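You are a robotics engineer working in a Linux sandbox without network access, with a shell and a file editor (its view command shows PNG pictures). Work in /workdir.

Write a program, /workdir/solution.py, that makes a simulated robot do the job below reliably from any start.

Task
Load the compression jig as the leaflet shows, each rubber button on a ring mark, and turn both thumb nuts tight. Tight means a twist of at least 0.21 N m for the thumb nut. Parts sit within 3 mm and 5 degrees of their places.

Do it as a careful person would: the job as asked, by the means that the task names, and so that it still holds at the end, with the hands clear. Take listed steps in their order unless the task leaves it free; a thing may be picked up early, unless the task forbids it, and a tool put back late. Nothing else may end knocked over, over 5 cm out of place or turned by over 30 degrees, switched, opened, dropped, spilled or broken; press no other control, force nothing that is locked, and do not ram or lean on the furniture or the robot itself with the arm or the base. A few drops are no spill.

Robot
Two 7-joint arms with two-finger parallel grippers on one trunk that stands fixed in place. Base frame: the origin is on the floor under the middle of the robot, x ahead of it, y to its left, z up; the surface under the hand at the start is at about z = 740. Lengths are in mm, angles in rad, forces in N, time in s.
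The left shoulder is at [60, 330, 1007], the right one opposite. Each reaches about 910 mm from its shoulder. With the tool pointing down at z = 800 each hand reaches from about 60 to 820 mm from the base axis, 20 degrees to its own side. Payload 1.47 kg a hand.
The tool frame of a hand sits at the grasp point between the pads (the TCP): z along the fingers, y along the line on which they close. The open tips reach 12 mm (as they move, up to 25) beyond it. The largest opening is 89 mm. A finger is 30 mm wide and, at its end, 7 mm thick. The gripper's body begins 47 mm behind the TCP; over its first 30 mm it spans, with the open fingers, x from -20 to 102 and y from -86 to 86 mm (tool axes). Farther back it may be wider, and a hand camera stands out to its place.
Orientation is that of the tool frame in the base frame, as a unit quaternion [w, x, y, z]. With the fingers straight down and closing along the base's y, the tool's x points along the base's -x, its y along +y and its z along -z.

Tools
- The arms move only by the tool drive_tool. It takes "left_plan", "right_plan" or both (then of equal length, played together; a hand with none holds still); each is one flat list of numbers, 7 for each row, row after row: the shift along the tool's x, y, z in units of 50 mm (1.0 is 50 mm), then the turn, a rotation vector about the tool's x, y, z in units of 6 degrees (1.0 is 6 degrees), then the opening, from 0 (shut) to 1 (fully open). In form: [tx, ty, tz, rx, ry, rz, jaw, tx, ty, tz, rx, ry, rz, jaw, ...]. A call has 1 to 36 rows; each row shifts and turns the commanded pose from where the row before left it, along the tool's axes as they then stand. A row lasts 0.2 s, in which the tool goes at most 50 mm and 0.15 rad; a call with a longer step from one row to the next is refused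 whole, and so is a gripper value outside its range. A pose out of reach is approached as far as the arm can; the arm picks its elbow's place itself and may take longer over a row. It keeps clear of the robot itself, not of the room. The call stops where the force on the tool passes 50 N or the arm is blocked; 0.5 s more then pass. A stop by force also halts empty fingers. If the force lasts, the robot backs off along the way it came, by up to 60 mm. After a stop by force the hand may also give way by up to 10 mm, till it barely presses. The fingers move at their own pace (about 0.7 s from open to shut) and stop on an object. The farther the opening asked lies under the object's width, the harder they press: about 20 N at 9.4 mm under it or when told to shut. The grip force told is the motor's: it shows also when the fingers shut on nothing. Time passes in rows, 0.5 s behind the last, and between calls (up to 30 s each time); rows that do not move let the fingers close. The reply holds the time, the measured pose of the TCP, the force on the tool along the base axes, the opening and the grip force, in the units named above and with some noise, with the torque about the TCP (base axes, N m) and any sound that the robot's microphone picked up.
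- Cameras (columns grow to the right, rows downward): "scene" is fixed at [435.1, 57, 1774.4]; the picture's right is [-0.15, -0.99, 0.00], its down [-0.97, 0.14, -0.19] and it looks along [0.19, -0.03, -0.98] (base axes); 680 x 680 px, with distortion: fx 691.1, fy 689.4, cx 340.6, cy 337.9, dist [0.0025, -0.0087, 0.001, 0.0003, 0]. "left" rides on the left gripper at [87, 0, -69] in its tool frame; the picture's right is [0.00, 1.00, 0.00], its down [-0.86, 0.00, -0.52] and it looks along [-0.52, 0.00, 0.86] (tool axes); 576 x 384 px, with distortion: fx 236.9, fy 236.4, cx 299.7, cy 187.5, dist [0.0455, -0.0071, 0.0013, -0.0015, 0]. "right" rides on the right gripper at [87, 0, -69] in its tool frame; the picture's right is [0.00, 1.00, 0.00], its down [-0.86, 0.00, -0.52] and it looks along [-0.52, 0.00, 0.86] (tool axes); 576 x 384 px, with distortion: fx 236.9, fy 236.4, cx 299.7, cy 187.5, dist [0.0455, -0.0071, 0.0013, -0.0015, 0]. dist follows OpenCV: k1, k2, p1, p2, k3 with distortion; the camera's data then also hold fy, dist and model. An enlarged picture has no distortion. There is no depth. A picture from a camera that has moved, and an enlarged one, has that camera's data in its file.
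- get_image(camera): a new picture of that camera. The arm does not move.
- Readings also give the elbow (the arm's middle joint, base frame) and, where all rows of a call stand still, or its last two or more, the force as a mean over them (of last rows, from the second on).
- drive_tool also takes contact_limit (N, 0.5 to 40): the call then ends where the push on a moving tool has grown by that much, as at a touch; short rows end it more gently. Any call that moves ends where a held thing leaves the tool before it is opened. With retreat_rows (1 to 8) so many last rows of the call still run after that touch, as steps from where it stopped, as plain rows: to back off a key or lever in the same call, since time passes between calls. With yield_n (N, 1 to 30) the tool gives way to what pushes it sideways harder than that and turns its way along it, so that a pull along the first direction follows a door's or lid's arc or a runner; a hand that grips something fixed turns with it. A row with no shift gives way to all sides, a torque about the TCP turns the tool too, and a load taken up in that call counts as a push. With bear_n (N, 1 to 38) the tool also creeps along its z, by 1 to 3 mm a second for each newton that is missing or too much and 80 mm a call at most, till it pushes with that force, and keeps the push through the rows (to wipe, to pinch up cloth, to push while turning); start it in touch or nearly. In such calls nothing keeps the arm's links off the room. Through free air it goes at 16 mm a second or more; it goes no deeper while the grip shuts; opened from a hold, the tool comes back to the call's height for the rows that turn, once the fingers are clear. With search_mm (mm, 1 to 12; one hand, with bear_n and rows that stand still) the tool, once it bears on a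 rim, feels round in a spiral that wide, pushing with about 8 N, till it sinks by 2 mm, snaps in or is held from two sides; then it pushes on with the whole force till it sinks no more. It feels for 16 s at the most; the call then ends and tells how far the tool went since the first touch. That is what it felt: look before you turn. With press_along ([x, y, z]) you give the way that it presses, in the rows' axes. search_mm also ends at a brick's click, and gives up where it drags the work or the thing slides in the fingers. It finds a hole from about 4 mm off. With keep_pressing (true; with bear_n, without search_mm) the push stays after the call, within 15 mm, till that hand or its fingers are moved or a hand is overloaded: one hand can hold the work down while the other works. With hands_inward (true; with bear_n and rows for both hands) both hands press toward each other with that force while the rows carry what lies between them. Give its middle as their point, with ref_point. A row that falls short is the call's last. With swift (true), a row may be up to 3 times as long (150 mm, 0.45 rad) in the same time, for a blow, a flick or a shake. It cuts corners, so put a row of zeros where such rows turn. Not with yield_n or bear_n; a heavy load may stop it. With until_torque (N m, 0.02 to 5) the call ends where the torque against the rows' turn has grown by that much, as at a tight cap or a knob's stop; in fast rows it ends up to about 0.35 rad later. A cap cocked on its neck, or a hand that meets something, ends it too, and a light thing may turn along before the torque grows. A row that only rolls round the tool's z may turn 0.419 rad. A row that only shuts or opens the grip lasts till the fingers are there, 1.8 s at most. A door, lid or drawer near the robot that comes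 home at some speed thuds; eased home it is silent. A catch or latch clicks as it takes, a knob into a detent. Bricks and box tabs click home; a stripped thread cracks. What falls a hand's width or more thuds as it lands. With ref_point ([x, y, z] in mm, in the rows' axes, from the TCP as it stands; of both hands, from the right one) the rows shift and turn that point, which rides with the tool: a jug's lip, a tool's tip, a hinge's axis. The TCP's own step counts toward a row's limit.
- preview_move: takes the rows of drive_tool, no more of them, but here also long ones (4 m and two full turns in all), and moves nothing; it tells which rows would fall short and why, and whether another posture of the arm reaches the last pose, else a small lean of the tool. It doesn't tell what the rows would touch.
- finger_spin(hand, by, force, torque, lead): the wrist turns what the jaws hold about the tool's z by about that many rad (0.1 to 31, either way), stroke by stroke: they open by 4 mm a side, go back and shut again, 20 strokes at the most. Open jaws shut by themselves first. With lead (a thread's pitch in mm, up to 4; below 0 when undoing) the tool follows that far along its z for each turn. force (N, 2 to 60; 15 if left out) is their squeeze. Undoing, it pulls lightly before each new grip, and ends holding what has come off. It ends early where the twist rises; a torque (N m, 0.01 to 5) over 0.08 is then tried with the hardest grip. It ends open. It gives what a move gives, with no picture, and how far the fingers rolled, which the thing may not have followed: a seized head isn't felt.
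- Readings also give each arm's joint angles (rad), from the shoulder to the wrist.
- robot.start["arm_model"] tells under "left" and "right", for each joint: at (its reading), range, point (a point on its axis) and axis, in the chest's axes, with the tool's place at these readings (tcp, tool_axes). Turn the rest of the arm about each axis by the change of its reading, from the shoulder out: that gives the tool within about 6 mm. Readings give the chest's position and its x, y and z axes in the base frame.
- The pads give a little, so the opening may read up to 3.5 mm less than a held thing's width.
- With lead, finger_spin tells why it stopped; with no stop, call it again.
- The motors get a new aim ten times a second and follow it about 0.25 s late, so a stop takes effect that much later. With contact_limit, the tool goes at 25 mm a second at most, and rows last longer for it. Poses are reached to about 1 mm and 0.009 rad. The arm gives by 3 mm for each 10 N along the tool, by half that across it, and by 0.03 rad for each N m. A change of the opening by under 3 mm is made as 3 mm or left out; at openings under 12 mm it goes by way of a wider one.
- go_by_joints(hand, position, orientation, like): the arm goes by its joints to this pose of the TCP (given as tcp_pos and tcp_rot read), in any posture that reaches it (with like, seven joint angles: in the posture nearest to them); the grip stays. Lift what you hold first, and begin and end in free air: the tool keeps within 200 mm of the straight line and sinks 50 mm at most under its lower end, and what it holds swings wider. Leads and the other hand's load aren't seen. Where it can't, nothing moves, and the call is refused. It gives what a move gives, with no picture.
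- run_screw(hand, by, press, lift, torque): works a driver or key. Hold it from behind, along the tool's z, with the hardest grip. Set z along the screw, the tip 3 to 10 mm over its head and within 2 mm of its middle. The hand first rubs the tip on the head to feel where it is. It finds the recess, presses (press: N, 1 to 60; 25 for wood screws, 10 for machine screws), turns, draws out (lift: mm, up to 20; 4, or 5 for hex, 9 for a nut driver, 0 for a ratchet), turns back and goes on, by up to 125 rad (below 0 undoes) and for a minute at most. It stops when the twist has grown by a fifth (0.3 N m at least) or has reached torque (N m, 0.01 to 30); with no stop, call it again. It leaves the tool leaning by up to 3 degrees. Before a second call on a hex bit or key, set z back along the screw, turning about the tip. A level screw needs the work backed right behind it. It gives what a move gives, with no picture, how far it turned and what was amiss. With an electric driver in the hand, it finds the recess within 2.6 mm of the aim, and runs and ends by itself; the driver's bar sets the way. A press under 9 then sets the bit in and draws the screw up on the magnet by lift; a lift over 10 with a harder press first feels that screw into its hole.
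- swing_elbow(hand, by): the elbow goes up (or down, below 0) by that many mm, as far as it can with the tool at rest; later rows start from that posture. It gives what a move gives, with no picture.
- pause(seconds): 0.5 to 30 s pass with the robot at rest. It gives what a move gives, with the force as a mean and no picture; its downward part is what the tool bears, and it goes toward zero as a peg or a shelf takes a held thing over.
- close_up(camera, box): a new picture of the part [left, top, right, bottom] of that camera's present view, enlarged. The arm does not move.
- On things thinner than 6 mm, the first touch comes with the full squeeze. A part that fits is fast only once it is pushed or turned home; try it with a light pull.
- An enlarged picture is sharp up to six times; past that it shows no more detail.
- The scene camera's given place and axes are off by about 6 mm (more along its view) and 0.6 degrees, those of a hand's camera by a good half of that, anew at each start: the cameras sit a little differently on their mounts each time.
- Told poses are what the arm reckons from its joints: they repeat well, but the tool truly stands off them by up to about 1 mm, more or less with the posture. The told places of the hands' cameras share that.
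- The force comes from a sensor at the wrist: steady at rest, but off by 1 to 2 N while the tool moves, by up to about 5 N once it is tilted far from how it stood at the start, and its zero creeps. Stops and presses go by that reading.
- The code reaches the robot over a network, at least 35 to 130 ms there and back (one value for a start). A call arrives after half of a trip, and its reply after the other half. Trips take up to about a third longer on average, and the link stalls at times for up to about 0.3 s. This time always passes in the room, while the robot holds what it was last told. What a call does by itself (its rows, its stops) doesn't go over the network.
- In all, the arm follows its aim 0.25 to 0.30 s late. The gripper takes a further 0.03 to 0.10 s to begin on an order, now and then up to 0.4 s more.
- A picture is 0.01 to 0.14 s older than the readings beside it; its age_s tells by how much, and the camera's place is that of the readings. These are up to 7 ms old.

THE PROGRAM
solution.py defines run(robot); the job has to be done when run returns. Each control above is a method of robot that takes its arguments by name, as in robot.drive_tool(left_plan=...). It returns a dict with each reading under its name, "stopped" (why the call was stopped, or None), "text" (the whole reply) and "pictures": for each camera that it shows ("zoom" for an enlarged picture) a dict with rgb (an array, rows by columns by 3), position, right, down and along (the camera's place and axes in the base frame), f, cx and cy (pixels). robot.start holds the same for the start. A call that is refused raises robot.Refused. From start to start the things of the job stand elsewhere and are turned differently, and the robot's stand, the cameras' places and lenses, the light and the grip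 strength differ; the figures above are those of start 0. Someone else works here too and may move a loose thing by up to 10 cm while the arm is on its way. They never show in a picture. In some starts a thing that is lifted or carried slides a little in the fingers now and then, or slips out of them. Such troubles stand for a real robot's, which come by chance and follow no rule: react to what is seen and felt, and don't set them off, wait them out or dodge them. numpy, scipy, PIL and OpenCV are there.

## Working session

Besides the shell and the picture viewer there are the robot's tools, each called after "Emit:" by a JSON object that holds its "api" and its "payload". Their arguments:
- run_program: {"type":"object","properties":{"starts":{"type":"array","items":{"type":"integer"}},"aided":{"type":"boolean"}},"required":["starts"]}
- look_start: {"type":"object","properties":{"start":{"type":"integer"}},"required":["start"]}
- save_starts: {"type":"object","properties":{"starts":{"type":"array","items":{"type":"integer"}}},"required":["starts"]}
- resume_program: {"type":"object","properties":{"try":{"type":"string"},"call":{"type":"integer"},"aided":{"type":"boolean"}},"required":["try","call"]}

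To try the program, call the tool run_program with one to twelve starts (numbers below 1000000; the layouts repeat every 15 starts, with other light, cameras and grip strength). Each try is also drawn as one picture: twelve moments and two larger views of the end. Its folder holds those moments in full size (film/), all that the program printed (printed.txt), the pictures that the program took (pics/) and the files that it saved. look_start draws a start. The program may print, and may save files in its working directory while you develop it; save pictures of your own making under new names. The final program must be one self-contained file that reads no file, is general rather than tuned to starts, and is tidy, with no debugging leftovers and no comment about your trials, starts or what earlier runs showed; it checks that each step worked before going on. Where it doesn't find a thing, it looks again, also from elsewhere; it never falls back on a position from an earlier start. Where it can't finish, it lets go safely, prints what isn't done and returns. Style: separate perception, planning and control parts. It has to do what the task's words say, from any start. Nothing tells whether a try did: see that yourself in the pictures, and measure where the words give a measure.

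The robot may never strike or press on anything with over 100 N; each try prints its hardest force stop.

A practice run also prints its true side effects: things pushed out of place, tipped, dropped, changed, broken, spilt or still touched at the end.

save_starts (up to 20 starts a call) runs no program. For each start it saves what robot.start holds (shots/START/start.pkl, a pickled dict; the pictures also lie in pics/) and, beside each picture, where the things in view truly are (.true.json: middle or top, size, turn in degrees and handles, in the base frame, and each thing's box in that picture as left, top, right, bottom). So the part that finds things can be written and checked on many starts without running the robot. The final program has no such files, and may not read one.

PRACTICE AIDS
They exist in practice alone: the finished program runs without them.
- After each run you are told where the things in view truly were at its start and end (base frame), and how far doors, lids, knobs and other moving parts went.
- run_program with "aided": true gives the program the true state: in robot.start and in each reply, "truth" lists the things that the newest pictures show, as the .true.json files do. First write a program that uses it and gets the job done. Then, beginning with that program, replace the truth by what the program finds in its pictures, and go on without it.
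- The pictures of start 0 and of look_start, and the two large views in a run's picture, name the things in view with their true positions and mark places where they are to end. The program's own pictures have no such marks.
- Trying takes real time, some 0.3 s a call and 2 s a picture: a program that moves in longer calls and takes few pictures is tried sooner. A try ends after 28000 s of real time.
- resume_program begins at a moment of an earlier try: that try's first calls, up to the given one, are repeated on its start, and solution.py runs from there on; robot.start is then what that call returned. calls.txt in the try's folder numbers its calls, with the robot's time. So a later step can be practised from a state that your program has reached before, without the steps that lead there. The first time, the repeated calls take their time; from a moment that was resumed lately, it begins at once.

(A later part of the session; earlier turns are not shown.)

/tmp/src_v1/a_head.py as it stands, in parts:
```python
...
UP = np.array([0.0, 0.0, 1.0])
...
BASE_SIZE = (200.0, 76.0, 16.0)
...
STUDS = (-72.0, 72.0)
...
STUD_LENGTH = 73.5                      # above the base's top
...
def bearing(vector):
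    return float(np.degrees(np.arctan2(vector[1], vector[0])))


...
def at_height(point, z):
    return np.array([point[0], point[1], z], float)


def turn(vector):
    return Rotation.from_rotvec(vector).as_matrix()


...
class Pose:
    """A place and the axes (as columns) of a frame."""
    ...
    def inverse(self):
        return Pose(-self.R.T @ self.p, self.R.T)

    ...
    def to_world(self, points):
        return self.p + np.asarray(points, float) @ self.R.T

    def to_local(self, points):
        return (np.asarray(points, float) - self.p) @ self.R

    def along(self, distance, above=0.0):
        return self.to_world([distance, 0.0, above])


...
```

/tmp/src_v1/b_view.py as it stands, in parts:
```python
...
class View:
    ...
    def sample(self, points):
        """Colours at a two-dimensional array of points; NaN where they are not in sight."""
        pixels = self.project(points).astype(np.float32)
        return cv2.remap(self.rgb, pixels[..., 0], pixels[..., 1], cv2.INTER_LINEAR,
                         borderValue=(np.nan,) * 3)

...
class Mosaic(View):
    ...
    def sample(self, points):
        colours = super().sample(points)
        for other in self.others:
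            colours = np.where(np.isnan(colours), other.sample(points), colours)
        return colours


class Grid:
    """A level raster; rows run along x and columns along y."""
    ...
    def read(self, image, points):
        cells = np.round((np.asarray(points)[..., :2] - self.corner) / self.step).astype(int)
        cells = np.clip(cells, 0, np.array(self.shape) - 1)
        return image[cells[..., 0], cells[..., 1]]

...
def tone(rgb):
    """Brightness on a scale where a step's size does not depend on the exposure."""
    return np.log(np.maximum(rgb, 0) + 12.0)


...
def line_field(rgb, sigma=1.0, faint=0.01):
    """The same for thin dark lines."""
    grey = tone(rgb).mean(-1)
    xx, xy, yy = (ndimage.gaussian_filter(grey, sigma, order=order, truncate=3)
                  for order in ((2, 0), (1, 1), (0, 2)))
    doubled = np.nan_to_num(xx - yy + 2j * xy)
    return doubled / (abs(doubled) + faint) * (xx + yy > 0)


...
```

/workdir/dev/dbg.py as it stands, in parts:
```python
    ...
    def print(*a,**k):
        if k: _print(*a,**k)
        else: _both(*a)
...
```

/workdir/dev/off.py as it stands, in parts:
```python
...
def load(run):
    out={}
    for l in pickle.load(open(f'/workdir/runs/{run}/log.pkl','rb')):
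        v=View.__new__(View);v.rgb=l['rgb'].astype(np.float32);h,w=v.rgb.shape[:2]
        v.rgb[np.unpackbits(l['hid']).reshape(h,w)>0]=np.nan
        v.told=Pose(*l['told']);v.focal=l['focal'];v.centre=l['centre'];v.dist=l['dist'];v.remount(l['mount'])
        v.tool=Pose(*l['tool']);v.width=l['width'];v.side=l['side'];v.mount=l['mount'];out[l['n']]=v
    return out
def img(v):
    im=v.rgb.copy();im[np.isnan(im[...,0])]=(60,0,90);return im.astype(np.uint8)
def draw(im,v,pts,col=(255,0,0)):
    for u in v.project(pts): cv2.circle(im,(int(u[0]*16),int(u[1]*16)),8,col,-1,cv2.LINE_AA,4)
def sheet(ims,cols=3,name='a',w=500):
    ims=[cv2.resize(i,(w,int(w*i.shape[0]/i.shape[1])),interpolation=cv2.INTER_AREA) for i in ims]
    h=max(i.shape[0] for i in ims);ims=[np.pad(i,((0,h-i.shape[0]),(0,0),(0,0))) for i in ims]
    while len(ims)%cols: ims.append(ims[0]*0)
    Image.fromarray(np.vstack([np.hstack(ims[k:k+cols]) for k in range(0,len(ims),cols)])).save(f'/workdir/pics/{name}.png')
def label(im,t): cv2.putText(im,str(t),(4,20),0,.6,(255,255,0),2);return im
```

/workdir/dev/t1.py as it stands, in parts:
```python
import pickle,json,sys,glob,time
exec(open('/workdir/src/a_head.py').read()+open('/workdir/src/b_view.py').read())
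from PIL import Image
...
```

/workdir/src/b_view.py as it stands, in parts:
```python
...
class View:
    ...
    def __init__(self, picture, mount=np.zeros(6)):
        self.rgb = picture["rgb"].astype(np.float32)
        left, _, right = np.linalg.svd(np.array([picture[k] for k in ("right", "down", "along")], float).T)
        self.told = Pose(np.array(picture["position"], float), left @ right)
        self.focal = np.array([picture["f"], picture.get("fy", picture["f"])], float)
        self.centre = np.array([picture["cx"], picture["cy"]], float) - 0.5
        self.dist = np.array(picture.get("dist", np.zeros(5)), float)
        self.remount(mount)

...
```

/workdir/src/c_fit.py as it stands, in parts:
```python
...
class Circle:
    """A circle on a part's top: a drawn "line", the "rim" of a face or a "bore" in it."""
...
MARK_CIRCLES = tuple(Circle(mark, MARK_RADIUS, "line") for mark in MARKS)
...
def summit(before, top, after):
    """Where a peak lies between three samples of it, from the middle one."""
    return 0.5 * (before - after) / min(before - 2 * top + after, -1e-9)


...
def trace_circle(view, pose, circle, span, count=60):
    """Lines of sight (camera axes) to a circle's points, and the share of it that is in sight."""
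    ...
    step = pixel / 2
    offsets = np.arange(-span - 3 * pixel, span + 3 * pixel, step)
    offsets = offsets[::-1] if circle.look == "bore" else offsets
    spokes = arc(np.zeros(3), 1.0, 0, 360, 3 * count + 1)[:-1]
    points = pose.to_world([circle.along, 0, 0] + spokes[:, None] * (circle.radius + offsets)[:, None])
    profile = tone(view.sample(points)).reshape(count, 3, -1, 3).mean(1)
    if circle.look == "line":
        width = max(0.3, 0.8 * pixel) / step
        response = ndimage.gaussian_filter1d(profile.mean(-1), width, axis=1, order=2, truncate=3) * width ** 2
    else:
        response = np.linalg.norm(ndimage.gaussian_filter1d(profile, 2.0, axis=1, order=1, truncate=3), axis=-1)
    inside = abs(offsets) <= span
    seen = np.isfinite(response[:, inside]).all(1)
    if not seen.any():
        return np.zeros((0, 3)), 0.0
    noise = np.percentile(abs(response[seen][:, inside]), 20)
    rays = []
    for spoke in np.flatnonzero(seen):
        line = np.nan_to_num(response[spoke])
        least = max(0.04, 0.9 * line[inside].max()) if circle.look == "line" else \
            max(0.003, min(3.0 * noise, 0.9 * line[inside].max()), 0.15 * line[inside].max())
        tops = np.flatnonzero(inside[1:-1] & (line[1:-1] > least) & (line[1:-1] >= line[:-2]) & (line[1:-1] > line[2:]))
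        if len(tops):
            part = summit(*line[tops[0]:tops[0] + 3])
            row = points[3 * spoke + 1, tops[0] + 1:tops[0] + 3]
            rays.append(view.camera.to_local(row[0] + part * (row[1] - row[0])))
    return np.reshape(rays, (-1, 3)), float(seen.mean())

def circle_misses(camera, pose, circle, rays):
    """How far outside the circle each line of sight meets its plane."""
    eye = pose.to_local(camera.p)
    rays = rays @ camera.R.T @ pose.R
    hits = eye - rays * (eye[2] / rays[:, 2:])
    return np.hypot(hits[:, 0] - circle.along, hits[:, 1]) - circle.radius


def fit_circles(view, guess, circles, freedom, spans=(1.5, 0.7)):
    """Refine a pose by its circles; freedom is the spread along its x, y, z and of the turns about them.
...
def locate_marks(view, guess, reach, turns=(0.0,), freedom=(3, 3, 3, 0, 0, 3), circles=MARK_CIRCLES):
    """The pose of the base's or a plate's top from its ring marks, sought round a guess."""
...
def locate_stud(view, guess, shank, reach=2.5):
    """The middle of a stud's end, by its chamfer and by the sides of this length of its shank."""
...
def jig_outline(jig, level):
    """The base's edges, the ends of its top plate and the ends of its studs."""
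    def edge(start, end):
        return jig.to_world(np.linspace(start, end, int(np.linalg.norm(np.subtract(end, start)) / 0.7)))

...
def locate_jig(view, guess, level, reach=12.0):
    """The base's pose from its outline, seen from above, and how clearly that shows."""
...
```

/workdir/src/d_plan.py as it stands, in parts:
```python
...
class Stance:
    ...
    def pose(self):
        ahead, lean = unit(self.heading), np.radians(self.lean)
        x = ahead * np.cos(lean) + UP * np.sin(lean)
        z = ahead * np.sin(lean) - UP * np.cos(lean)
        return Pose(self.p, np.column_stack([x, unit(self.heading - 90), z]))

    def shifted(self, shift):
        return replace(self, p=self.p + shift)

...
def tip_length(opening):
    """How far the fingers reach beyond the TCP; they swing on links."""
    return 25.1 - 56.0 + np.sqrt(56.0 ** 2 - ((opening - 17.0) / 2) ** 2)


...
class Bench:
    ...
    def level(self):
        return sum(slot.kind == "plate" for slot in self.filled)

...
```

```bash
cd /workdir; python - <<'EOF'
exec(open('/workdir/dev/off.py').read())
V=load('020_start4005')
ims=[]
for n,p in [(129,[716.69,-2.32,756,89.9]),(172,[718.16,0.66,756,89.1]),(188,[717.61,-3.53,756,89.1])]:
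    v=V[n];im=img(v);im=np.clip(im*1.5,0,255).astype(np.uint8)
    ims.append(label(im.copy(),n))
    for c in jig_outline(Pose.level(p[:3],p[3]),0): draw(im,v,c[::3])
    ims.append(im)
sheet(ims[2:],2,w=800)
EOF
grep -h "locate_jig" runs/020_start40{06,09,15,18}/log.txt; awk '/#325 /,/#362 /' runs/020_start4009/log.txt | cut -c1-240
```

```text
    = locate_jig [720.58  -2.18 756.  ] 89.4 [-1.49 -1.78  0.  ] [ 0.   0.  -0.6] q0.70
    = locate_jig [720.66  -1.69 756.  ] 89.4 [ 0.49 -0.07  0.  ] [0. 0. 0.] q0.68
    = locate_jig [720.82   0.17 756.  ] 89.2 [ 0.32 -1.11  0.  ] [ 0.   0.  -0.2] q0.71
    = locate_jig [720.61  -0.92 756.  ] 89.2 [-0.9  -1.28  0.  ] [0. 0. 0.] q0.67
    = locate_jig [758.96 -16.6  756.  ] 90.4 [-0.75 -1.55  0.  ] [0. 0. 0.] q0.67
    = locate_jig [717.91  -2.47 756.  ] 89.4 [-0.04  0.82  0.  ] [ 0.  0. -1.] q0.69
    = locate_jig [717.68  -1.66 756.  ] 89.4 [0.8  0.24 0.  ] [0. 0. 0.] q0.70
    = locate_jig [717.66  -2.2  756.  ] 89.4 [-0.54  0.01  0.  ] [0. 0. 0.] q0.68
    = locate_jig [717.72  -3.59 756.  ] 89.2 [-0.54  0.06  0.  ] [ 0.   0.  -0.2] q0.68
    = locate_jig [717.81  -3.71 756.  ] 89.4 [-0.12 -0.09  0.  ] [0.  0.  0.2] q0.73
    = locate_jig [717.74  -4.39 756.  ] 89.4 [-1.48  0.03  0.  ] [0. 0. 0.] q0.65
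    = locate_jig [718.72  -3.38 756.  ] 90.2 [ 1.03 -0.97  0.  ] [0.  0.  0.8] q0.68
    = locate_jig [717.57  -3.95 756.  ] 89.4 [-0.57  1.16  0.  ] [ 0.   0.  -0.8] q0.67
    = locate_jig [717.63  -4.   756.  ] 89.4 [-0.05 -0.07  0.  ] [0. 0. 0.] q0.67
    = locate_jig [719.72  -2.11 756.  ] 90.0 [-1.64 -1.36  0.  ] [0. 0. 0.] q0.74
    = locate_jig [719.99  -2.23 756.  ] 90.0 [-0.12 -0.27  0.  ] [0. 0. 0.] q0.75
    = locate_jig [719.91  -2.05 756.  ] 90.0 [0.17 0.09 0.  ] [0. 0. 0.] q0.74
    = locate_jig [719.75  -1.31 756.  ] 90.0 [-0.27 -0.26  0.  ] [0. 0. 0.] q0.69
    = locate_jig [719.63  -0.73 756.  ] 90.0 [-0.08 -0.21  0.  ] [0. 0. 0.] q0.78
    = locate_jig [719.89  -2.05 756.  ] 90.0 [-1.   -0.23  0.  ] [0. 0. 0.] q0.70
    = locate_jig [758.79 -13.64 756.  ] 89.8 [ 0.38 -0.17  0.  ] [ 0.   0.  -0.2] q0.70
    = locate_jig [720.41  -2.23 756.  ] 89.2 [-1.74 -1.08  0.  ] [ 0.   0.  -0.6] q0.70
    = locate_jig [718.15  -1.39 756.  ] 89.2 [ 0.14 -0.28  0.  ] [0. 0. 0.] q0.70
    = locate_jig [718.07  -1.83 756.  ] 89.2 [-0.44  0.07  0.  ] [0. 0. 0.] q0.69
    = locate_jig [718.31  -0.24 756.  ] 89.4 [-0.94 -1.21  0.  ] [0.  0.  0.2] q0.73
    = locate_jig [718.23  -0.38 756.  ] 89.4 [-0.14  0.08  0.  ] [0. 0. 0.] q0.74
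    = locate_jig [718.19  -1.46 756.  ] 89.2 [-2.14 -1.02  0.  ] [ 0.   0.  -0.2] q0.69
    = locate_jig [718.52  -1.37 756.  ] 89.4 [ 0.1  -0.33  0.  ] [0.  0.  0.2] q0.69
  #325 drive r t639 n20 [ 330.9 -431.6  928.1] F [-0.3, 0.0, 0.2] T [0.0, -0.05, -0.01] w 38.8 0.0 j4,7 2.644 -0.789  
  #326 drive l t643 n18 [671.7  -1.9 880.5] F [0.1, -0.4, 0.0] T [0.03, 0.01, 0.03] w 88.7 0.0 j4,7 1.442 0.963  
  #327 look l f433
    = locate_jig [717.74  -4.39 756.  ] 89.4 [-1.48  0.03  0.  ] [0. 0. 0.] q0.65
    = locate_marks [717.88  -2.76 809.78] [ 1.63 -0.13 -7.72] [0.   0.   0.99] q0.21
    = spacer_score q0.61
    = spacer_score q0.60
    = find_round_parts gre(718,35)0.94 gre(718,-2)0.93 gre(718,-40)0.93 spa(717,-74)0.56
    = locate_round_part green [717.66  34.58 809.5 ] [-0.07 -0.22  0.  ] [0. 0. 0.] q0.88
    = locate_round_part green [718.02  -2.21 809.5 ] [-0.41  0.09  0.  ] [0. 0. 0.] q0.87
    = locate_round_part green [718.26 -39.88 809.5 ] [-0.17  0.21  0.  ] [0. 0. 0.] q0.89
    = plan_filling r green(718,-2)>(717,-42) l16 h90/69 d0 r11.0/5.0
  #328 drive l t649 n18 [329.5 428.9 933.2] F [0.8, -0.9, 0.1] T [0.11, 0.11, 0.01] w 88.7 0.0 j4,7 2.677 -1.662  
  #329 drive r t653 n19 [719.3  -4.5 885.4] F [0.0, -0.5, 0.9] T [0.03, -0.02, -0.01] w 38.8 0.1 j4,7 0.696 -1.002  
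  #330 look r f237
    = find_kind gre(720,-1)0.90 gre(719,36)0.76 gre(720,-38)0.73
    = locate_round_part green [720.03  -0.96 809.5 ] [0.21 0.05 0.  ] [0. 0. 0.] q0.79
    = find_round_parts gre(718,36)0.94 gre(720,-1)0.91 gre(720,-38)0.90
  #331 drive r t655 n5 [720.1  -2.1 843.6] F [0.0, -0.3, 0.5] T [0.02, 0.0, 0.0] w 38.8 0.0 j4,7 0.756 -0.991  
  #332 drive r t657 n7 [719.9  -3.3 826.9] F [0.1, -0.4, 0.7] T [0.02, 0.02, 0.0] w 38.8 0.1 j4,7 0.791 -0.99 {'contact_limit': 4.0} 
  #333 drive r t658 n1 [719.9  -1.8 827.1] F [-0.1, 0.1, 1.6] T [0.02, -0.01, -0.01] w 27.6 21.5 j4,7 0.782 -0.991  
  #334 drive r t660 n4 [719.7  -2.7 850.8] F [-0.1, -0.4, 0.6] T [0.02, 0.0, -0.01] w 27.6 21.6 j4,7 0.754 -0.993  
  #335 drive r t661 n6 [706.4 -72.  871.5] F [0.3, -0.2, 0.5] T [0.0, 0.06, 0.01] w 27.6 22.3 j4,7 1.279 -0.614  
  #336 look r f439
    = locate_round_part green [708.62 -72.51 850.89] [-0.55 -2.23 -3.02] [0. 0. 0.] q0.32
    = locate_marks [719.36  -1.96 797.  ] [ 2.45 -1.6   0.  ] [0.   0.   0.58] q0.88
  #337 drive r t664 n7 [718.3 -38.3 845.5] F [0.2, -0.2, 0.5] T [0.0, 0.03, 0.0] w 27.6 21.7 j4,7 1.141 -0.592  
  #338 drive r t665 n8 [717.2 -38.7 839.6] F [0.4, -0.4, 1.4] T [0.08, 0.04, 0.01] w 27.9 21.9 j4,7 1.152 -0.59 {'contact_limit': 3.0} {'stopped': "stopped in row 6 (right hand): the force on the tool changed by as much as was asked; the co
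!! Setback: the green part met something on its way down
  #339 drive r t668 n8 [717.7  -1.6 843.2] F [0.2, -0.2, 0.4] T [0.01, 0.03, 0.0] w 27.6 22.0 j4,7 0.78 -0.995  
  #340 drive r t670 n7 [717.8  -1.6 831. ] F [0.0, -0.5, 0.6] T [0.04, 0.01, 0.0] w 27.6 22.1 j4,7 0.798 -0.995 {'contact_limit': 3.0} 
  #341 drive r t671 n1 [717.8  -1.4 831. ] F [0.0, -0.4, 0.8] T [0.02, 0.01, 0.0] w 38.8 0.0 j4,7 0.798 -0.995  
  #342 drive r t672 n4 [717.5  -0.6 856.9] F [0.1, -0.4, 0.6] T [0.04, 0.01, 0.0] w 38.8 0.1 j4,7 0.78 -0.993  
  #343 drive r t676 n19 [ 329.5 -430.   930.4] F [-0.1, -0.2, 0.3] T [0.03, -0.02, -0.01] w 38.8 0.2 j4,7 2.644 -0.819  
  #344 drive r t681 n18 [670.7  -2.9 880.3] F [0.0, 0.0, 0.7] T [0.01, 0.04, 0.0] w 88.7 0.1 j4,7 1.475 0.251  
  #345 look r f437
    = locate_jig [718.72  -3.38 756.  ] 90.2 [ 1.03 -0.97  0.  ] [0.  0.  0.8] q0.68
    = spacer_score q0.62
    = spacer_score q0.58
    = find_round_parts gre(719,-1)0.95 gre(718,34)0.94 gre(719,-39)0.94
    = locate_round_part green [718.62  -1.39 809.5 ] [-0.1  -0.11  0.  ] [0. 0. 0.] q0.86
    = locate_round_part green [718.37  34.69 809.5 ] [0.35 0.27 0.  ] [0. 0. 0.] q0.85
    = locate_round_part green [719.7  -39.01 809.5 ] [0.28 0.07 0.  ] [0. 0. 0.] q0.87
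  #346 drive r t686 n18 [ 329.7 -431.2  929.6] F [-0.3, 0.0, 0.3] T [0.0, -0.04, -0.01] w 88.7 0.2 j4,7 2.646 -0.803  
    = survey_bench nut(580,-111)0.98 nut(653,-107)0.97 pla(598,222)0.73 bas(903,-168)0.30
    = plan_filling r green(719,-39)>(718,-41) l16 h90/90 d0 r10.2/12.5
  #349 drive r t692 n18 [719.6 -39.1 883.8] F [0.1, -0.3, 0.9] T [0.0, 0.01, 0.0] w 38.8 0.1 j4,7 0.866 -1.021  
  #350 look r f237
    = find_kind gre(719,-38)0.90 gre(718,-1)0.76
    = locate_round_part green [719.65 -38.55 809.5 ] [ 0.55 -0.14  0.  ] [0. 0. 0.] q0.80
    = find_round_parts gre(719,-0)0.94 gre(720,-39)0.91
  #351 drive r t694 n5 [719.2 -40.1 844. ] F [0.0, -0.2, 0.9] T [-0.01, 0.0, 0.0] w 38.8 0.0 j4,7 0.937 -1.021  
  #352 drive r t696 n7 [720.  -40.  827.1] F [0.0, -0.4, 0.8] T [0.02, 0.0, 0.01] w 38.8 0.0 j4,7 0.949 -1.023 {'contact_limit': 4.0} 
  #353 drive r t697 n1 [720.1 -40.1 827.3] F [0.1, -0.3, 0.9] T [0.03, 0.01, 0.01] w 27.6 21.8 j4,7 0.949 -1.023  
  #354 drive r t698 n4 [720.3 -40.3 851.1] F [0.1, -0.2, 0.6] T [-0.01, 0.02, 0.0] w 27.6 21.9 j4,7 0.922 -1.025  
  #355 drive r t700 n5 [719.1 -72.4 871.8] F [0.3, -0.3, 0.7] T [0.0, 0.04, 0.01] w 27.6 22.0 j4,7 1.004 -1.035  
  #356 look r f613
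    = locate_round_part green [721.27 -71.35 853.19] [-0.45 -2.17 -0.81] [0. 0. 0.] q0.36
    = locate_marks [719.21  -1.81 797.  ] [ 1.57 -0.5   0.  ] [0. 0. 0.] q1.00
  #357 drive r t702 n7 [716.8 -41.4 843.5] F [0.0, -0.1, 0.7] T [-0.01, 0.01, 0.01] w 27.6 22.3 j4,7 0.981 -1.011  
  #358 drive r t704 n8 [716.3 -40.8 827.3] F [0.1, -0.1, 0.6] T [-0.02, 0.02, 0.01] w 27.6 21.7 j4,7 0.997 -1.011 {'contact_limit': 3.0} 
  #359 drive r t705 n1 [716.2 -40.8 827.2] F [0.2, 0.0, 0.6] T [-0.02, 0.03, 0.01] w 38.8 0.1 j4,7 0.997 -1.011  
  #360 drive r t707 n5 [716.7 -40.6 863.7] F [0.0, -0.2, 0.9] T [-0.01, 0.01, 0.0] w 38.8 0.0 j4,7 0.951 -1.014  
  #361 drive r t711 n19 [ 331.5 -431.7  932.6] F [-0.4, 0.1, 0.3] T [-0.02, -0.05, 0.0] w 38.8 0.0 j4,7 2.634 -0.833  
  #362 drive l t716 n18 [673.3  -3.6 880.7] F [0.3, -0.7, 0.0] T [0.07, 0.03, 0.06] w 88.7 0.2 j4,7 1.421 0.979  
```

View /workdir/pics/a.png

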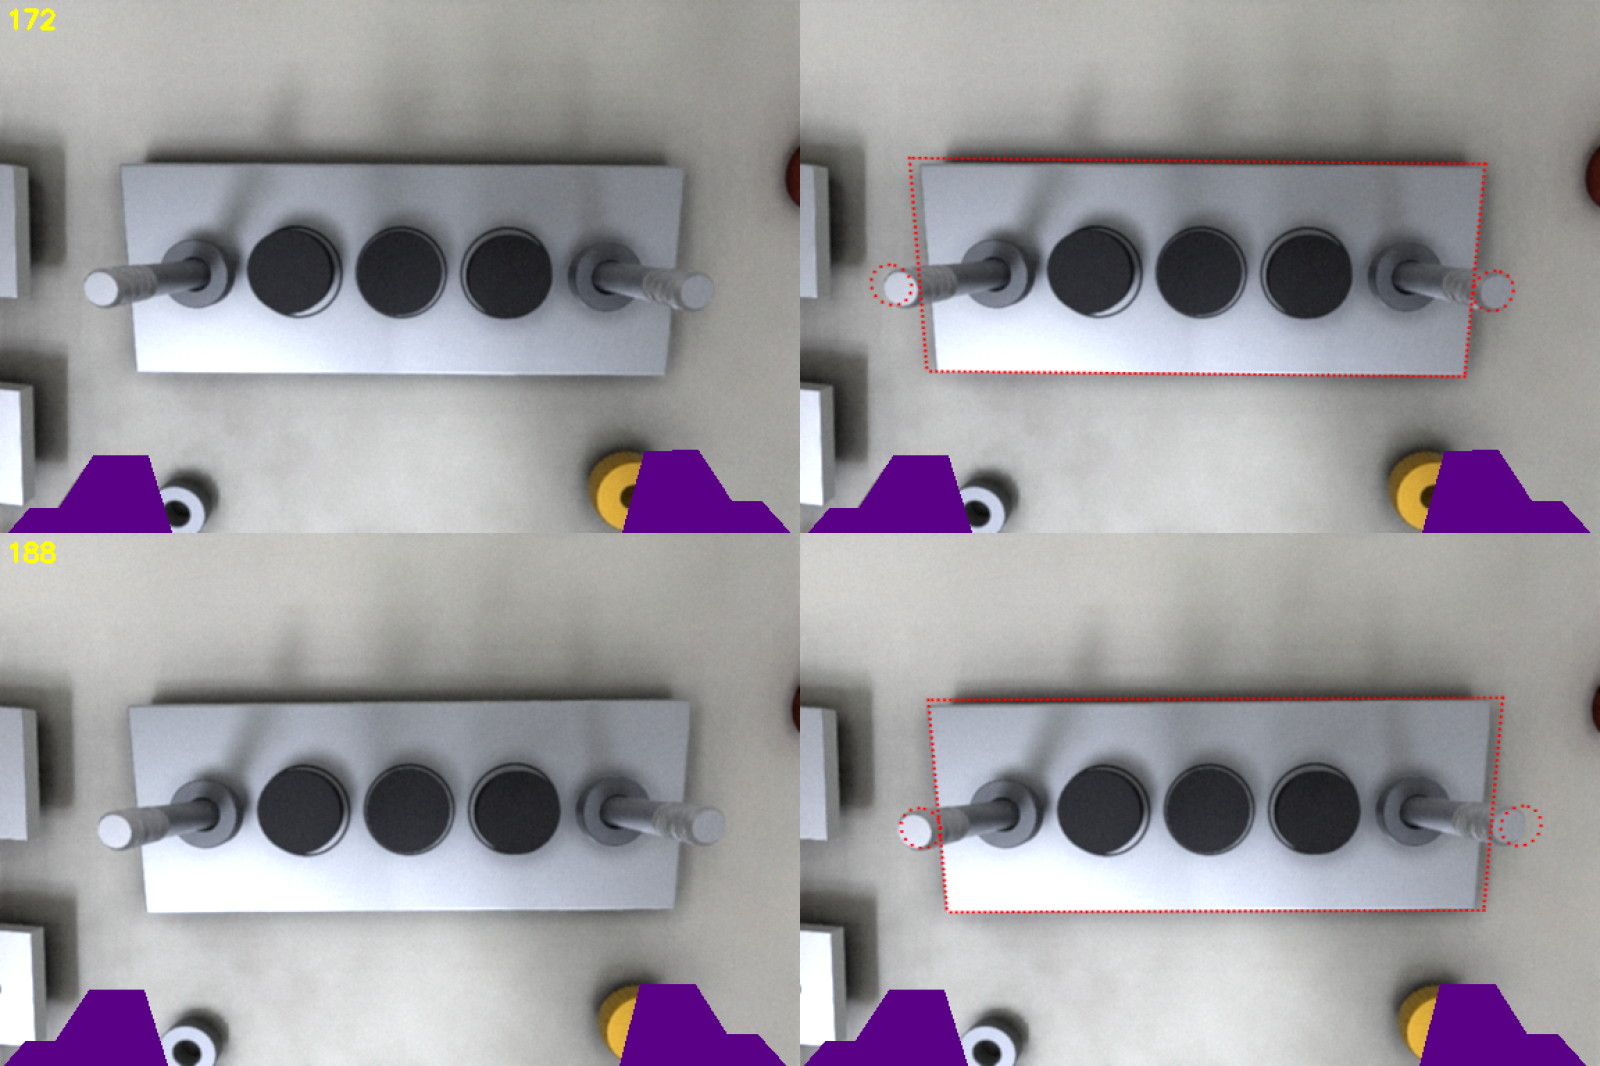

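```bash
cd /workdir; python - <<'EOF'
def sub(path, old, new):
    s=open(path).read()
    assert s.count(old)==1, (path, old, s.count(old))
    open(path,'w').write(s.replace(old,new))
sub('src/c_fit.py','''        response = ndimage.gaussian_filter1d(profile.mean(-1), width, axis=1, order=2, truncate=3) * width ** 2
''','''        grey = profile.mean(-1) - profile.mean(-1)[:, len(offsets) // 2, None]
        response = ndimage.gaussian_filter1d(grey, width, axis=1, order=2, truncate=3) * width ** 2
''')
sub('src/c_fit.py','max(0.04, 0.9 * line[inside].max()) if','max(0.025, 0.9 * line[inside].max()) if')
sub('src/b_view.py','''    grey = tone(rgb).mean(-1)
    xx, xy, yy''','''    grey = tone(rgb).mean(-1) - tone(np.nanmedian(rgb))
    xx, xy, yy''')
EOF
cat > dev/t5.py <<'EOF'
exec(open('/workdir/dev/off.py').read())
def unplain(x):
    if isinstance(x,tuple) and x and isinstance(x[0],str):
        if x[0]=='Pose': return Pose(x[1],x[2])
        if x[0]=='Grid': return Grid(*x[1:])
        if x[0]=='Circles': return tuple(Circle(*c) for c in x[1])
    return x
def edges(v,pose,size,span=4):
    out=[]
    for ax,sg in((0,-1),(0,1),(1,-1),(1,1)):
        t=np.linspace(-.45,.45,40)*size[1-ax]
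        if ax==0: t=t[abs(t)>13]
        o=np.arange(-span,span,.1)
        P=np.zeros((len(t),len(o),3));P[...,ax]=sg*(size[ax]/2+o[None]);P[...,1-ax]=t[:,None]
        pr=tone(v.sample(pose.to_world(P))).mean(-1)
        g=abs(ndimage.gaussian_filter1d(pr,4,axis=1,order=1)).mean(0)
        out.append(o[np.nanargmax(np.nan_to_num(g))])
    return np.array(out)
for run in sys.argv[1:]:
    V=load(run);L=pickle.load(open(f'runs/{run}/log.pkl','rb'))
    print(run)
    for l in L:
        for name,a in l['args']:
            if name=='locate_jig':
                v=V[l['n']];g,level=unplain(a[0]),a[1]
                jig,q=locate_jig(v,g,level)
                ends=[locate_stud(v,jig.along(s,STUD_LENGTH),15,5) for s in STUDS]
                mid=(ends[0][0]+ends[1][0])/2;d=ends[1][0]-ends[0][0]
                p=Pose.level(at_height(mid,756),bearing(d))
                m,qm=fit_circles(v,p.shifted(UP*level*20.5),MARK_CIRCLES,np.array([1,1,3,0,0,1.]),(1.0,.7))
                print(l['n'],l['side'][0],level,'outl',jig.p[:2],'%.1f'%jig.yaw,'studs',mid[:2],'%.2f'%bearing(d),'len %.1f'%np.linalg.norm(d),'q %.2f %.2f'%(ends[0][1],ends[1][1]),'marks',m.p-UP*level*20.5,'%.2f q%.2f'%(m.yaw,qm),'edges',edges(v,p,BASE_SIZE))
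EOF
python dev/t5.py 020_start4005 020_start4009 020_start4015 | cut -c1-200 | awk 'NR<8 || NR>17'; grep -h calibrate_mount runs/020*/log.txt
```

```text
020_start4005
90 l 0 outl [720.47  -4.12] 89.1 studs [719.92  -1.99] 89.21 len 141.9 q 0.48 0.71 marks [719.64  -2.09 753.89] 89.26 q1.00 edges [-1.5 -2.3 -0.6 -0.6]
107 l 0 outl [717.73   0.29] 89.1 studs [717.22  -1.46] 89.34 len 142.1 q 0.44 0.70 marks [716.98  -1.45 754.03] 89.38 q1.00 edges [-1.6 -2.1 -0.5 -0.6]
129 r 0 outl [716.69  -2.32] 89.9 studs [716.38  -0.6 ] 89.98 len 143.7 q 0.60 0.72 marks [716.49  -0.69 755.61] 90.00 q0.91 edges [-0.8 -1.5  0.  -0.8]
172 l 0 outl [718.16   0.66] 89.1 studs [717.57  -0.97] 89.29 len 142.0 q 0.46 0.68 marks [717.32  -1.04 753.8 ] 89.36 q0.82 edges [-1.6 -2.2 -0.5 -0.7]
188 l 0 outl [717.61  -3.53] 89.1 studs [717.22  -1.33] 89.32 len 142.0 q 0.48 0.69 marks [716.93  -1.4  753.86] 89.35 q0.84 edges [-1.6 -2.2 -0.6 -0.6]
205 r 0 outl [716.8   -2.34] 89.9 studs [716.43  -0.82] 89.95 len 143.8 q 0.58 0.73 marks [716.51  -0.85 755.91] 89.99 q0.89 edges [-0.9 -1.5  0.  -0.7]
366 l 0 outl [717.5  -3.7] 89.1 studs [717.22  -1.7 ] 89.33 len 142.3 q 0.44 0.68 marks [716.93  -1.7  753.8 ] 89.38 q0.69 edges [-1.5 -2.1 -0.5 -0.5]
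380 l 0 outl [717.83   0.04] 89.1 studs [717.39  -1.42] 89.33 len 141.9 q 0.46 0.75 marks [717.12  -1.48 753.73] 89.41 q0.70 edges [-1.5 -2.2 -0.5 -0.6]
398 r 0 outl [716.94  -2.27] 89.9 studs [716.51  -0.67] 89.97 len 143.7 q 0.55 0.71 marks [716.61  -0.74 755.55] 90.04 q0.83 edges [-0.8 -1.5  0.  -0.7]
429 l 0 outl [717.55  -3.11] 89.1 studs [717.23  -1.14] 89.32 len 142.4 q 0.39 0.70 marks [717.    -1.16 754.04] 89.36 q0.77 edges [-1.4 -2.  -0.5 -0.6]
443 l 0 outl [717.52  -3.34] 89.3 studs [717.31  -1.14] 89.37 len 142.0 q 0.37 0.75 marks [717.01  -1.23 753.91] 89.37 q0.69 edges [-1.4 -2.2 -0.6 -0.5]
457 l 0 outl [718.13   0.28] 89.1 studs [717.68  -1.26] 89.33 len 142.0 q 0.38 0.73 marks [717.42  -1.22 753.49] 89.43 q0.79 edges [-1.6 -2.1 -0.6 -0.6]
020_start4009
35 r 0 outl [758.96 -16.6 ] 90.4 studs [758.97 -15.52] 90.47 len 143.1 q 0.49 0.66 marks [758.68 -15.2  754.96] 90.48 q1.00 edges [-1.8 -1.1 -0.5 -0.3]
81 l 0 outl [717.91  -2.47] 89.4 studs [717.76  -3.17] 89.44 len 144.0 q 0.57 0.65 marks [717.57  -3.37 755.94] 89.47 q1.00 edges [-0.6 -1.5 -0.3 -0.3]
121 l 0 outl [717.68  -1.66] 89.4 studs [717.59  -3.05] 89.45 len 143.9 q 0.59 0.65 marks [717.39  -3.2  755.9 ] 89.49 q0.86 edges [-0.7 -1.5 -0.3 -0.4]
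137 l 0 outl [717.66  -2.2 ] 89.4 studs [717.57  -3.25] 89.40 len 143.9 q 0.53 0.64 marks [717.37  -3.45 755.81] 89.47 q0.87 edges [-0.6 -1.6 -0.4 -0.3]
218 l 1 outl [717.72  -3.59] 89.2 studs [717.5   -2.95] 89.49 len 143.5 q 0.56 0.57 marks [716.98  -2.59 756.02] 89.29 q0.74 edges [-1.1 -1.4 -0.4 -0.4]
246 l 1 outl [717.81  -3.71] 89.4 studs [717.61  -3.1 ] 89.47 len 143.7 q 0.58 0.60 marks [717.15  -2.85 756.24] 89.28 q0.82 edges [-1.  -1.4 -0.3 -0.4]
327 l 2 outl [717.74  -4.39] 89.4 studs [717.5   -3.35] 89.48 len 143.6 q 0.57 0.61 marks [718.23  -2.76 756.01] 89.53 q0.83 edges [-0.9 -1.6 -0.3 -0.5]
345 r 2 outl [718.72  -3.38] 90.2 studs [718.53  -2.84] 90.14 len 142.2 q 0.52 0.55 marks [719.14  -2.25 754.6 ] 90.07 q0.80 edges [-2.  -1.5 -0.5 -0.4]
363 l 2 outl [717.57  -3.95] 89.4 studs [717.31  -3.3 ] 89.46 len 143.9 q 0.59 0.59 marks [718.07  -2.77 755.85] 89.47 q0.68 edges [-0.7 -1.4 -0.2 -0.5]
377 l 2 outl [717.63  -4.  ] 89.4 studs [717.45  -3.2 ] 89.49 len 143.8 q 0.58 0.58 marks [718.2   -2.73 756.09] 89.47 q0.78 edges [-0.6 -1.4 -0.2 -0.4]
020_start4015
65 l 0 outl [719.72  -2.11] 90.0 studs [719.43  -0.83] 89.85 len 143.6 q 0.53 0.64 marks [719.58  -0.86 755.44] 89.86 q1.00 edges [-1.1 -1.3  0.  -0.7]
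105 l 0 outl [719.99  -2.23] 90.0 studs [719.63  -0.89] 89.88 len 143.5 q 0.60 0.70 marks [719.79  -0.9  755.04] 89.87 q0.84 edges [-1.3 -1.1  0.  -0.7]
119 l 0 outl [719.91  -2.05] 90.0 studs [719.54  -0.83] 89.89 len 143.8 q 0.64 0.70 marks [719.73  -0.74 755.68] 89.89 q0.84 edges [-1.2 -1.   0.1 -0.7]
145 r 1 outl [719.75  -1.31] 90.0 studs [719.56  -0.87] 89.91 len 144.1 q 0.54 0.67 marks [718.78  -1.48 755.93] 89.91 q1.00 edges [-0.4 -1.3 -0.2 -0.5]
215 l 1 outl [719.63  -0.73] 90.0 studs [719.21  -0.67] 89.81 len 143.8 q 0.46 0.70 marks [718.63  -1.31 755.87] 89.87 q0.84 edges [-0.9 -1.2  0.1 -0.7]
296 l 2 outl [719.89  -2.05] 90.0 studs [719.38  -0.85] 89.89 len 143.4 q 0.57 0.63 marks [718.94  -1.59 755.4 ] 89.73 q0.82 edges [-0.9 -1.4  0.2 -0.8]
    = calibrate_mount [2.13 0.51 3.91] [ 1.84  1.64 10.03] [757.16 -15.19 754.29] 89.51083738779298 0.05995636380912117
    = calibrate_mount [-1.27 -0.38  2.62] [ 0.03 -3.88  7.79] [756.59 -14.33 755.52] 90.13588241823716 0.040214968702739995
    = calibrate_mount [-2.87 -0.03 -4.6 ] [-3.61 -2.85 11.33] [757.39 -15.22 754.77] 89.57828889984675 0.04630706478399027
    = calibrate_mount [-0.86  2.37 -2.12] [ 1.35  0.04 -5.99] [756.83 -15.5  755.6 ] 90.02250657196035 0.04202918950789858
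    = calibrate_mount [ 1.03 -1.41  1.53] [ 1.87 -0.21 -0.1 ] [757.63 -16.   755.81] 89.86635976490548 0.03675791211799151
    = calibrate_mount [ 0.25 -0.21 -2.73] [ 0.78  0.41 -8.13] [758.63 -15.25 755.32] 90.44513518490358 0.05081148166422267
    = calibrate_mount [-2.99  1.75 -3.3 ] [-1.63  1.24  4.11] [759.4  -14.58 756.93] 89.98329130296591 0.04182916191491337
    = calibrate_mount [-0.49 -1.55 -3.34] [-2.45  2.57 -7.48] [757.3  -15.45 755.53] 89.91951971135876 0.032973000692619436
    = calibrate_mount [ 0.96 -0.53 -1.23] [ 1.11 -3.05 14.73] [757.59 -15.51 755.91] 89.95033112851992 0.03809689638884706
    = calibrate_mount [ 0.17 -4.26  0.05] [ 0.41  3.12 10.17] [757.12 -15.03 755.32] 89.34174115432954 0.04663379037422999
    = calibrate_mount [-0.06  1.84  2.13] [ 1.37 -2.38  1.18] [758.62 -14.02 756.23] 89.97913246516607 0.0396563877783791
```

```bash
cd /workdir; ls runs/020_start4009/pics | head -30; python - <<'EOF'
exec(open('/workdir/dev/off.py').read())
import glob
ims=[]
for run,names in (('020_start4009',None),('020_start4005',None)):
    fs=sorted(glob.glob(f'runs/{run}/pics/*left.png'))[1:3]
    for f in fs:
        im=np.array(Image.open(f).convert('RGB'))[190:340,150:440]
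        ims.append(cv2.resize(im,None,fx=3,fy=3,interpolation=cv2.INTER_CUBIC))
sheet(ims,2,w=870)
EOF
for r in 06 09 15 18; do grep -c "locate_stud" runs/020_start40$r/log.txt; grep "stopped" runs/020_start40$r/log.txt | grep -v finge | cut -c1-130; done
```

```text
000_left.json
000_left.png
000_right.json
000_right.png
000_scene.json
000_scene.png
004_zoom.json
004_zoom.png
005_zoom.json
005_zoom.png
008_left.json
008_left.png
010_left.json
010_left.png
013_left.json
013_left.png
017_right.json
017_right.png
019_right.json
019_right.png
022_right.json
022_right.png
024_zoom.json
024_zoom.png
025_zoom.json
025_zoom.png
028_left.json
028_left.png
035_zoom.json
035_zoom.png
11
  #302 drive l t600 n11 [720.6  71.3 854.6] F [0.7, 0.5, -0.3] T [-0.05, 0.07, 0.01] w 28.5 24.8 j4,7 0.665 -0.248 {'contact_limit
  #322 drive r t736 n11 [720.3 -72.5 853.6] F [-0.8, -1.3, -1.5] T [0.0, 0.03, -0.01] w 29.4 24.9 j4,7 0.695 -0.166 {'contact_limi
12
  #31 drive l t66 n18 [753.3 -85.1 794.7] F [0.3, -0.3, 0.2] T [0.01, -0.11, 0.03] w 9.6 22.1 j4,7 0.93 0.08 {'contact_limit': 5.0
  #338 drive r t665 n8 [717.2 -38.7 839.6] F [0.4, -0.4, 1.4] T [0.08, 0.04, 0.01] w 27.9 21.9 j4,7 1.152 -0.59 {'contact_limit': 
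  #400 drive l t779 n12 [719.3  68.8 856.9] F [1.4, -1.2, -0.7] T [0.16, 0.21, 0.02] w 29.4 22.0 j4,7 0.661 0.201 {'contact_limit'
  #420 drive r t935 n12 [719.5 -73.1 858.5] F [-1.0, -0.4, 0.5] T [-0.01, -0.1, 0.0] w 28.5 21.8 j4,7 0.7 -0.164 {'contact_limit':
  #425 drive r t942 n11 [719.6 -73.  859.1] F [-0.2, 0.0, 0.0] T [0.02, -0.07, -0.01] w 28.5 22.0 j4,7 0.682 -0.164 {'contact_limi
12
  #130 drive l t259 n14 [719.2   6.4 833.3] F [-0.1, 0.0, -5.2] T [0.02, -0.02, 0.0] w 46.1 28.2 j4,7 0.885 -1.014 {'contact_limit
  #141 drive r t281 n9 [651.  -79.  852.5] F [0.0, 0.0, -1.1] T [0.0, -0.03, -0.01] w 0.0 20.6 j4,7 1.473 0.168  {'stopped': 'stop
  #319 drive l t610 n11 [721.5  71.6 859. ] F [-0.1, 0.0, 1.1] T [-0.02, -0.03, -0.01] w 30.0 27.6 j4,7 0.674 -0.209 {'contact_lim
  #324 drive l t617 n11 [720.1  71.1 857.9] F [-0.2, 0.2, -0.2] T [0.0, -0.01, -0.02] w 30.0 27.8 j4,7 0.679 -0.209 {'contact_limi
  #344 drive r t772 n12 [720.4 -70.9 854.1] F [0.4, 0.9, -0.7] T [-0.07, 0.08, 0.01] w 28.8 27.8 j4,7 0.721 0.227 {'contact_limit'
11
  #27 drive r t56 n8 [ 707.5 -107.1  872.6] F [0.0, -0.1, -0.3] T [0.02, -0.04, 0.01] w 0.0 18.7 j4,7 1.754 -0.264  {'stopped': 's
  #350 drive l t692 n12 [718.3  71.9 856.2] F [-0.2, 0.6, -0.1] T [-0.04, -0.07, 0.02] w 30.0 25.2 j4,7 0.738 -0.227 {'contact_lim
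  #370 drive r t844 n12 [719.3 -72.2 854. ] F [0.2, 1.0, -0.9] T [-0.04, 0.02, -0.02] w 28.3 24.9 j4,7 0.709 -0.182 {'contact_limi
```

View /workdir/pics/a.png

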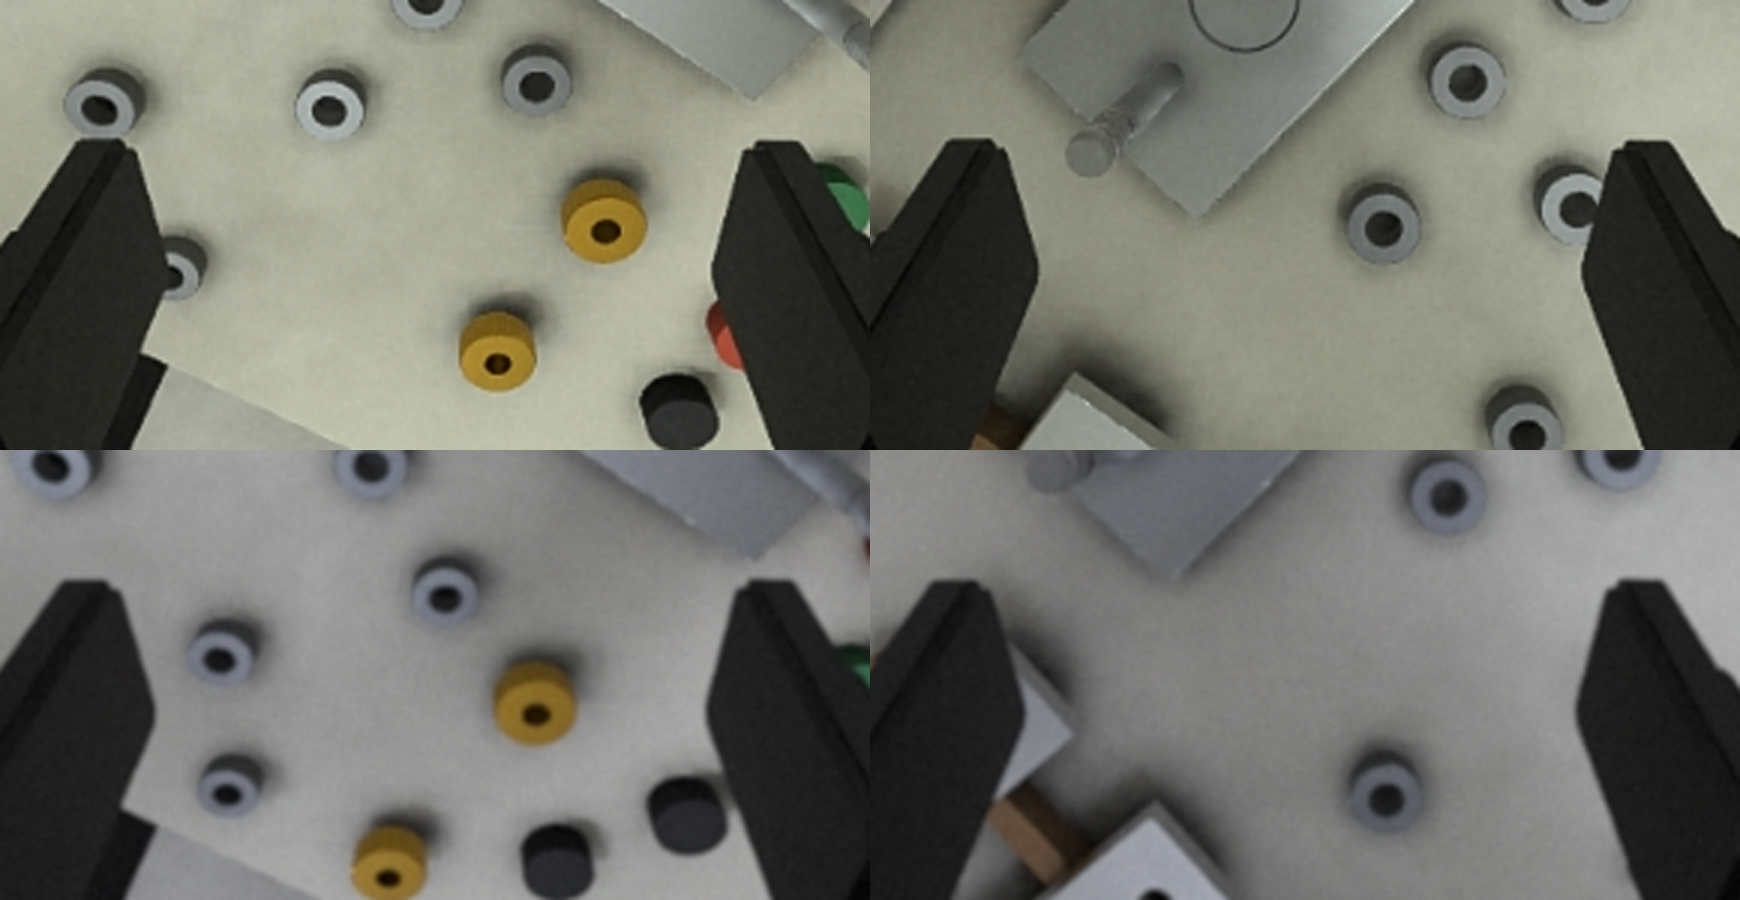

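```bash
cd /workdir; cat runs/020_start4009/pics/008_left.json | head -c 600; echo; cat > dev/t6.py <<'EOF'
exec(open('/workdir/dev/off.py').read())
def raw(run,v):
    for f in glob.glob(f'/workdir/runs/{run}/pics/*_{v.side}.json'):
        j=json.load(open(f))
        if np.allclose(j['position'],v.told.p,atol=.02): return np.array(Image.open(f[:-4]+'png').convert('RGB')).astype(np.float32)
def pad_edges(opening,dg=0,dt=0,dx=0):
    tip,gap=tip_length(opening)+dt,opening/2+dg
    return [(np.array([a[0],s*gap,a[1]]),np.array([b[0],s*gap,b[1]])) for s in(-1,1) for a,b in(((10,tip),(-11,tip)),((-15-dx,tip-6),(-15-dx,tip-34)))]
def trace_pad(view,tool,edge):
    line=np.linspace(*edge,14);inward=np.array([0,-np.sign(line[0,1]),0])
    offs=np.arange(-7,7,.15)
    pts=tool.to_world(line[:,None]+offs[:,None]*inward)
    g=ndimage.gaussian_filter1d(np.sqrt(view.sample(pts).mean(-1))**2,2.5,axis=1,order=1)
    out=[]
    for k,row in enumerate(np.nan_to_num(g)):
        t=row[1:-1].argmax()+1
        out.append(view.camera.to_local(pts[k,t]+summit(*row[t-1:t+2])*(pts[k,1]-pts[k,0])))
    return np.array(out)
def edge_miss(cam,edge,rays):
    n=np.cross(rays@cam.R.T,edge[1]-edge[0]);return n@(edge[0]-cam.p)/np.linalg.norm(n,axis=1)
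D=[]
for run in sorted(glob.glob('runs/020*'))+sorted(glob.glob('runs/013*')):
    run=run[5:];V=load(run)
    for side in('left','right'):
        vs=[v for v in V.values() if v.side==side and not v.mount.any() and v.focal[0]<300][-3:]
        if len(vs)<3: continue
        marks=[];pads=[]
        for v in vs:
            pose,q=locate_marks(v,Pose.level([758,-15,756],90),24,(-3,0,3),(5,5,8,0,0,3))
            marks.append((v.told,[trace_circle(v,pose,c,1.0)[0] for c in MARK_CIRCLES]))
            v.rgb=raw(run,v)
            pads.append((v.tool.inverse()@v.told,v.width,[trace_pad(v,v.tool,e) for e in pad_edges(v.width)]))
        D.append((run,side,marks,pads))
pickle.dump([(r,s,[((t.p,t.R),m) for t,m in M],[((t.p,t.R),w,p) for t,w,p in P]) for r,s,M,P in D],open('/tmp/cal.pkl','wb'))
print(len(D))
EOF
python dev/t6.py
cat > dev/t7.py <<'EOF'
exec(open('/workdir/dev/off.py').read())
src=open('/workdir/dev/t6.py').read();exec(src[src.index('def pad_edges'):src.index('D=[]')])
D=pickle.load(open('/tmp/cal.pkl','rb'))
def fit(M,P,wm,wp,geo,gs):
    spread=np.array([5,5,6,.007,.007,.007,50,50,.7,20,*gs])
    def parts(x):
        x=x*spread;lens=Pose(x[:3],turn(x[3:6]));base=Pose.level(np.array([758,-15,756])+x[6:9],90+x[9])
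        a=np.concatenate([circle_misses(Pose(*t)@lens,base,c,r) for t,rs in M for c,r in zip(MARK_CIRCLES,rs)])
        b=np.concatenate([edge_miss(Pose(*t)@lens,e,r) for t,w,rs in P for e,r in zip(pad_edges(w,*(geo+x[10:])),rs)])
        return a,b
    def cost(x):
        a,b=parts(x);b=b/.15
        return np.concatenate([a*wm,wp*np.sign(b)*np.sqrt(2*(np.sqrt(1+b*b)-1)),x])
    x=least_squares(cost,np.zeros(13)).x;a,b=parts(x)
    return x*spread,np.median(abs(a)),np.median(abs(b))
if __name__=='__main__':
  for run,side,M,P in D:
    x0,_,_=fit(M,P,1,0,np.zeros(3),(1,1,1))
    x,a,b=fit(M,P,.25,.4,np.zeros(3),(1,2,2))
    print(run[-4:],side[0],'old',x0[:3],x0[3:6]*1e3,x0[6:10],'new',x[:3],x[3:6]*1e3,x[6:10],'geo',x[10:],'%.2f %.2f'%(a,b))
EOF
python dev/t7.py
```

```text
{"position": [761.1, 34.3, 965.3], "right": [0.5565, -0.8309, -0.0007], "down": [-0.7751, -0.5194, 0.3599], "along": [-0.2993, -0.1998, -0.933], "f": 236.9, "cx": 299.7, "cy": 187.5, "fy": 236.4, "dist": [0.0455, -0.0071, 0.0013, -0.0015, 0], "model": "radial", "age_s": 0.015}Traceback (most recent call last):
  File "/workdir/dev/t6.py", line 23, in <module>
    run=run[5:];V=load(run)
                  ~~~~^^^^^
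  File "<string>", line 7, in load
FileNotFoundError: [Errno 2] No such file or directory: '/workdir/runs/013_start3000/log.pkl'
Traceback (most recent call last):
  File "/workdir/dev/t7.py", line 3, in <module>
    D=pickle.load(open('/tmp/cal.pkl','rb'))
                  ~~~~^^^^^^^^^^^^^^^^^^^^^
FileNotFoundError: [Errno 2] No such file or directory: '/tmp/cal.pkl'
```

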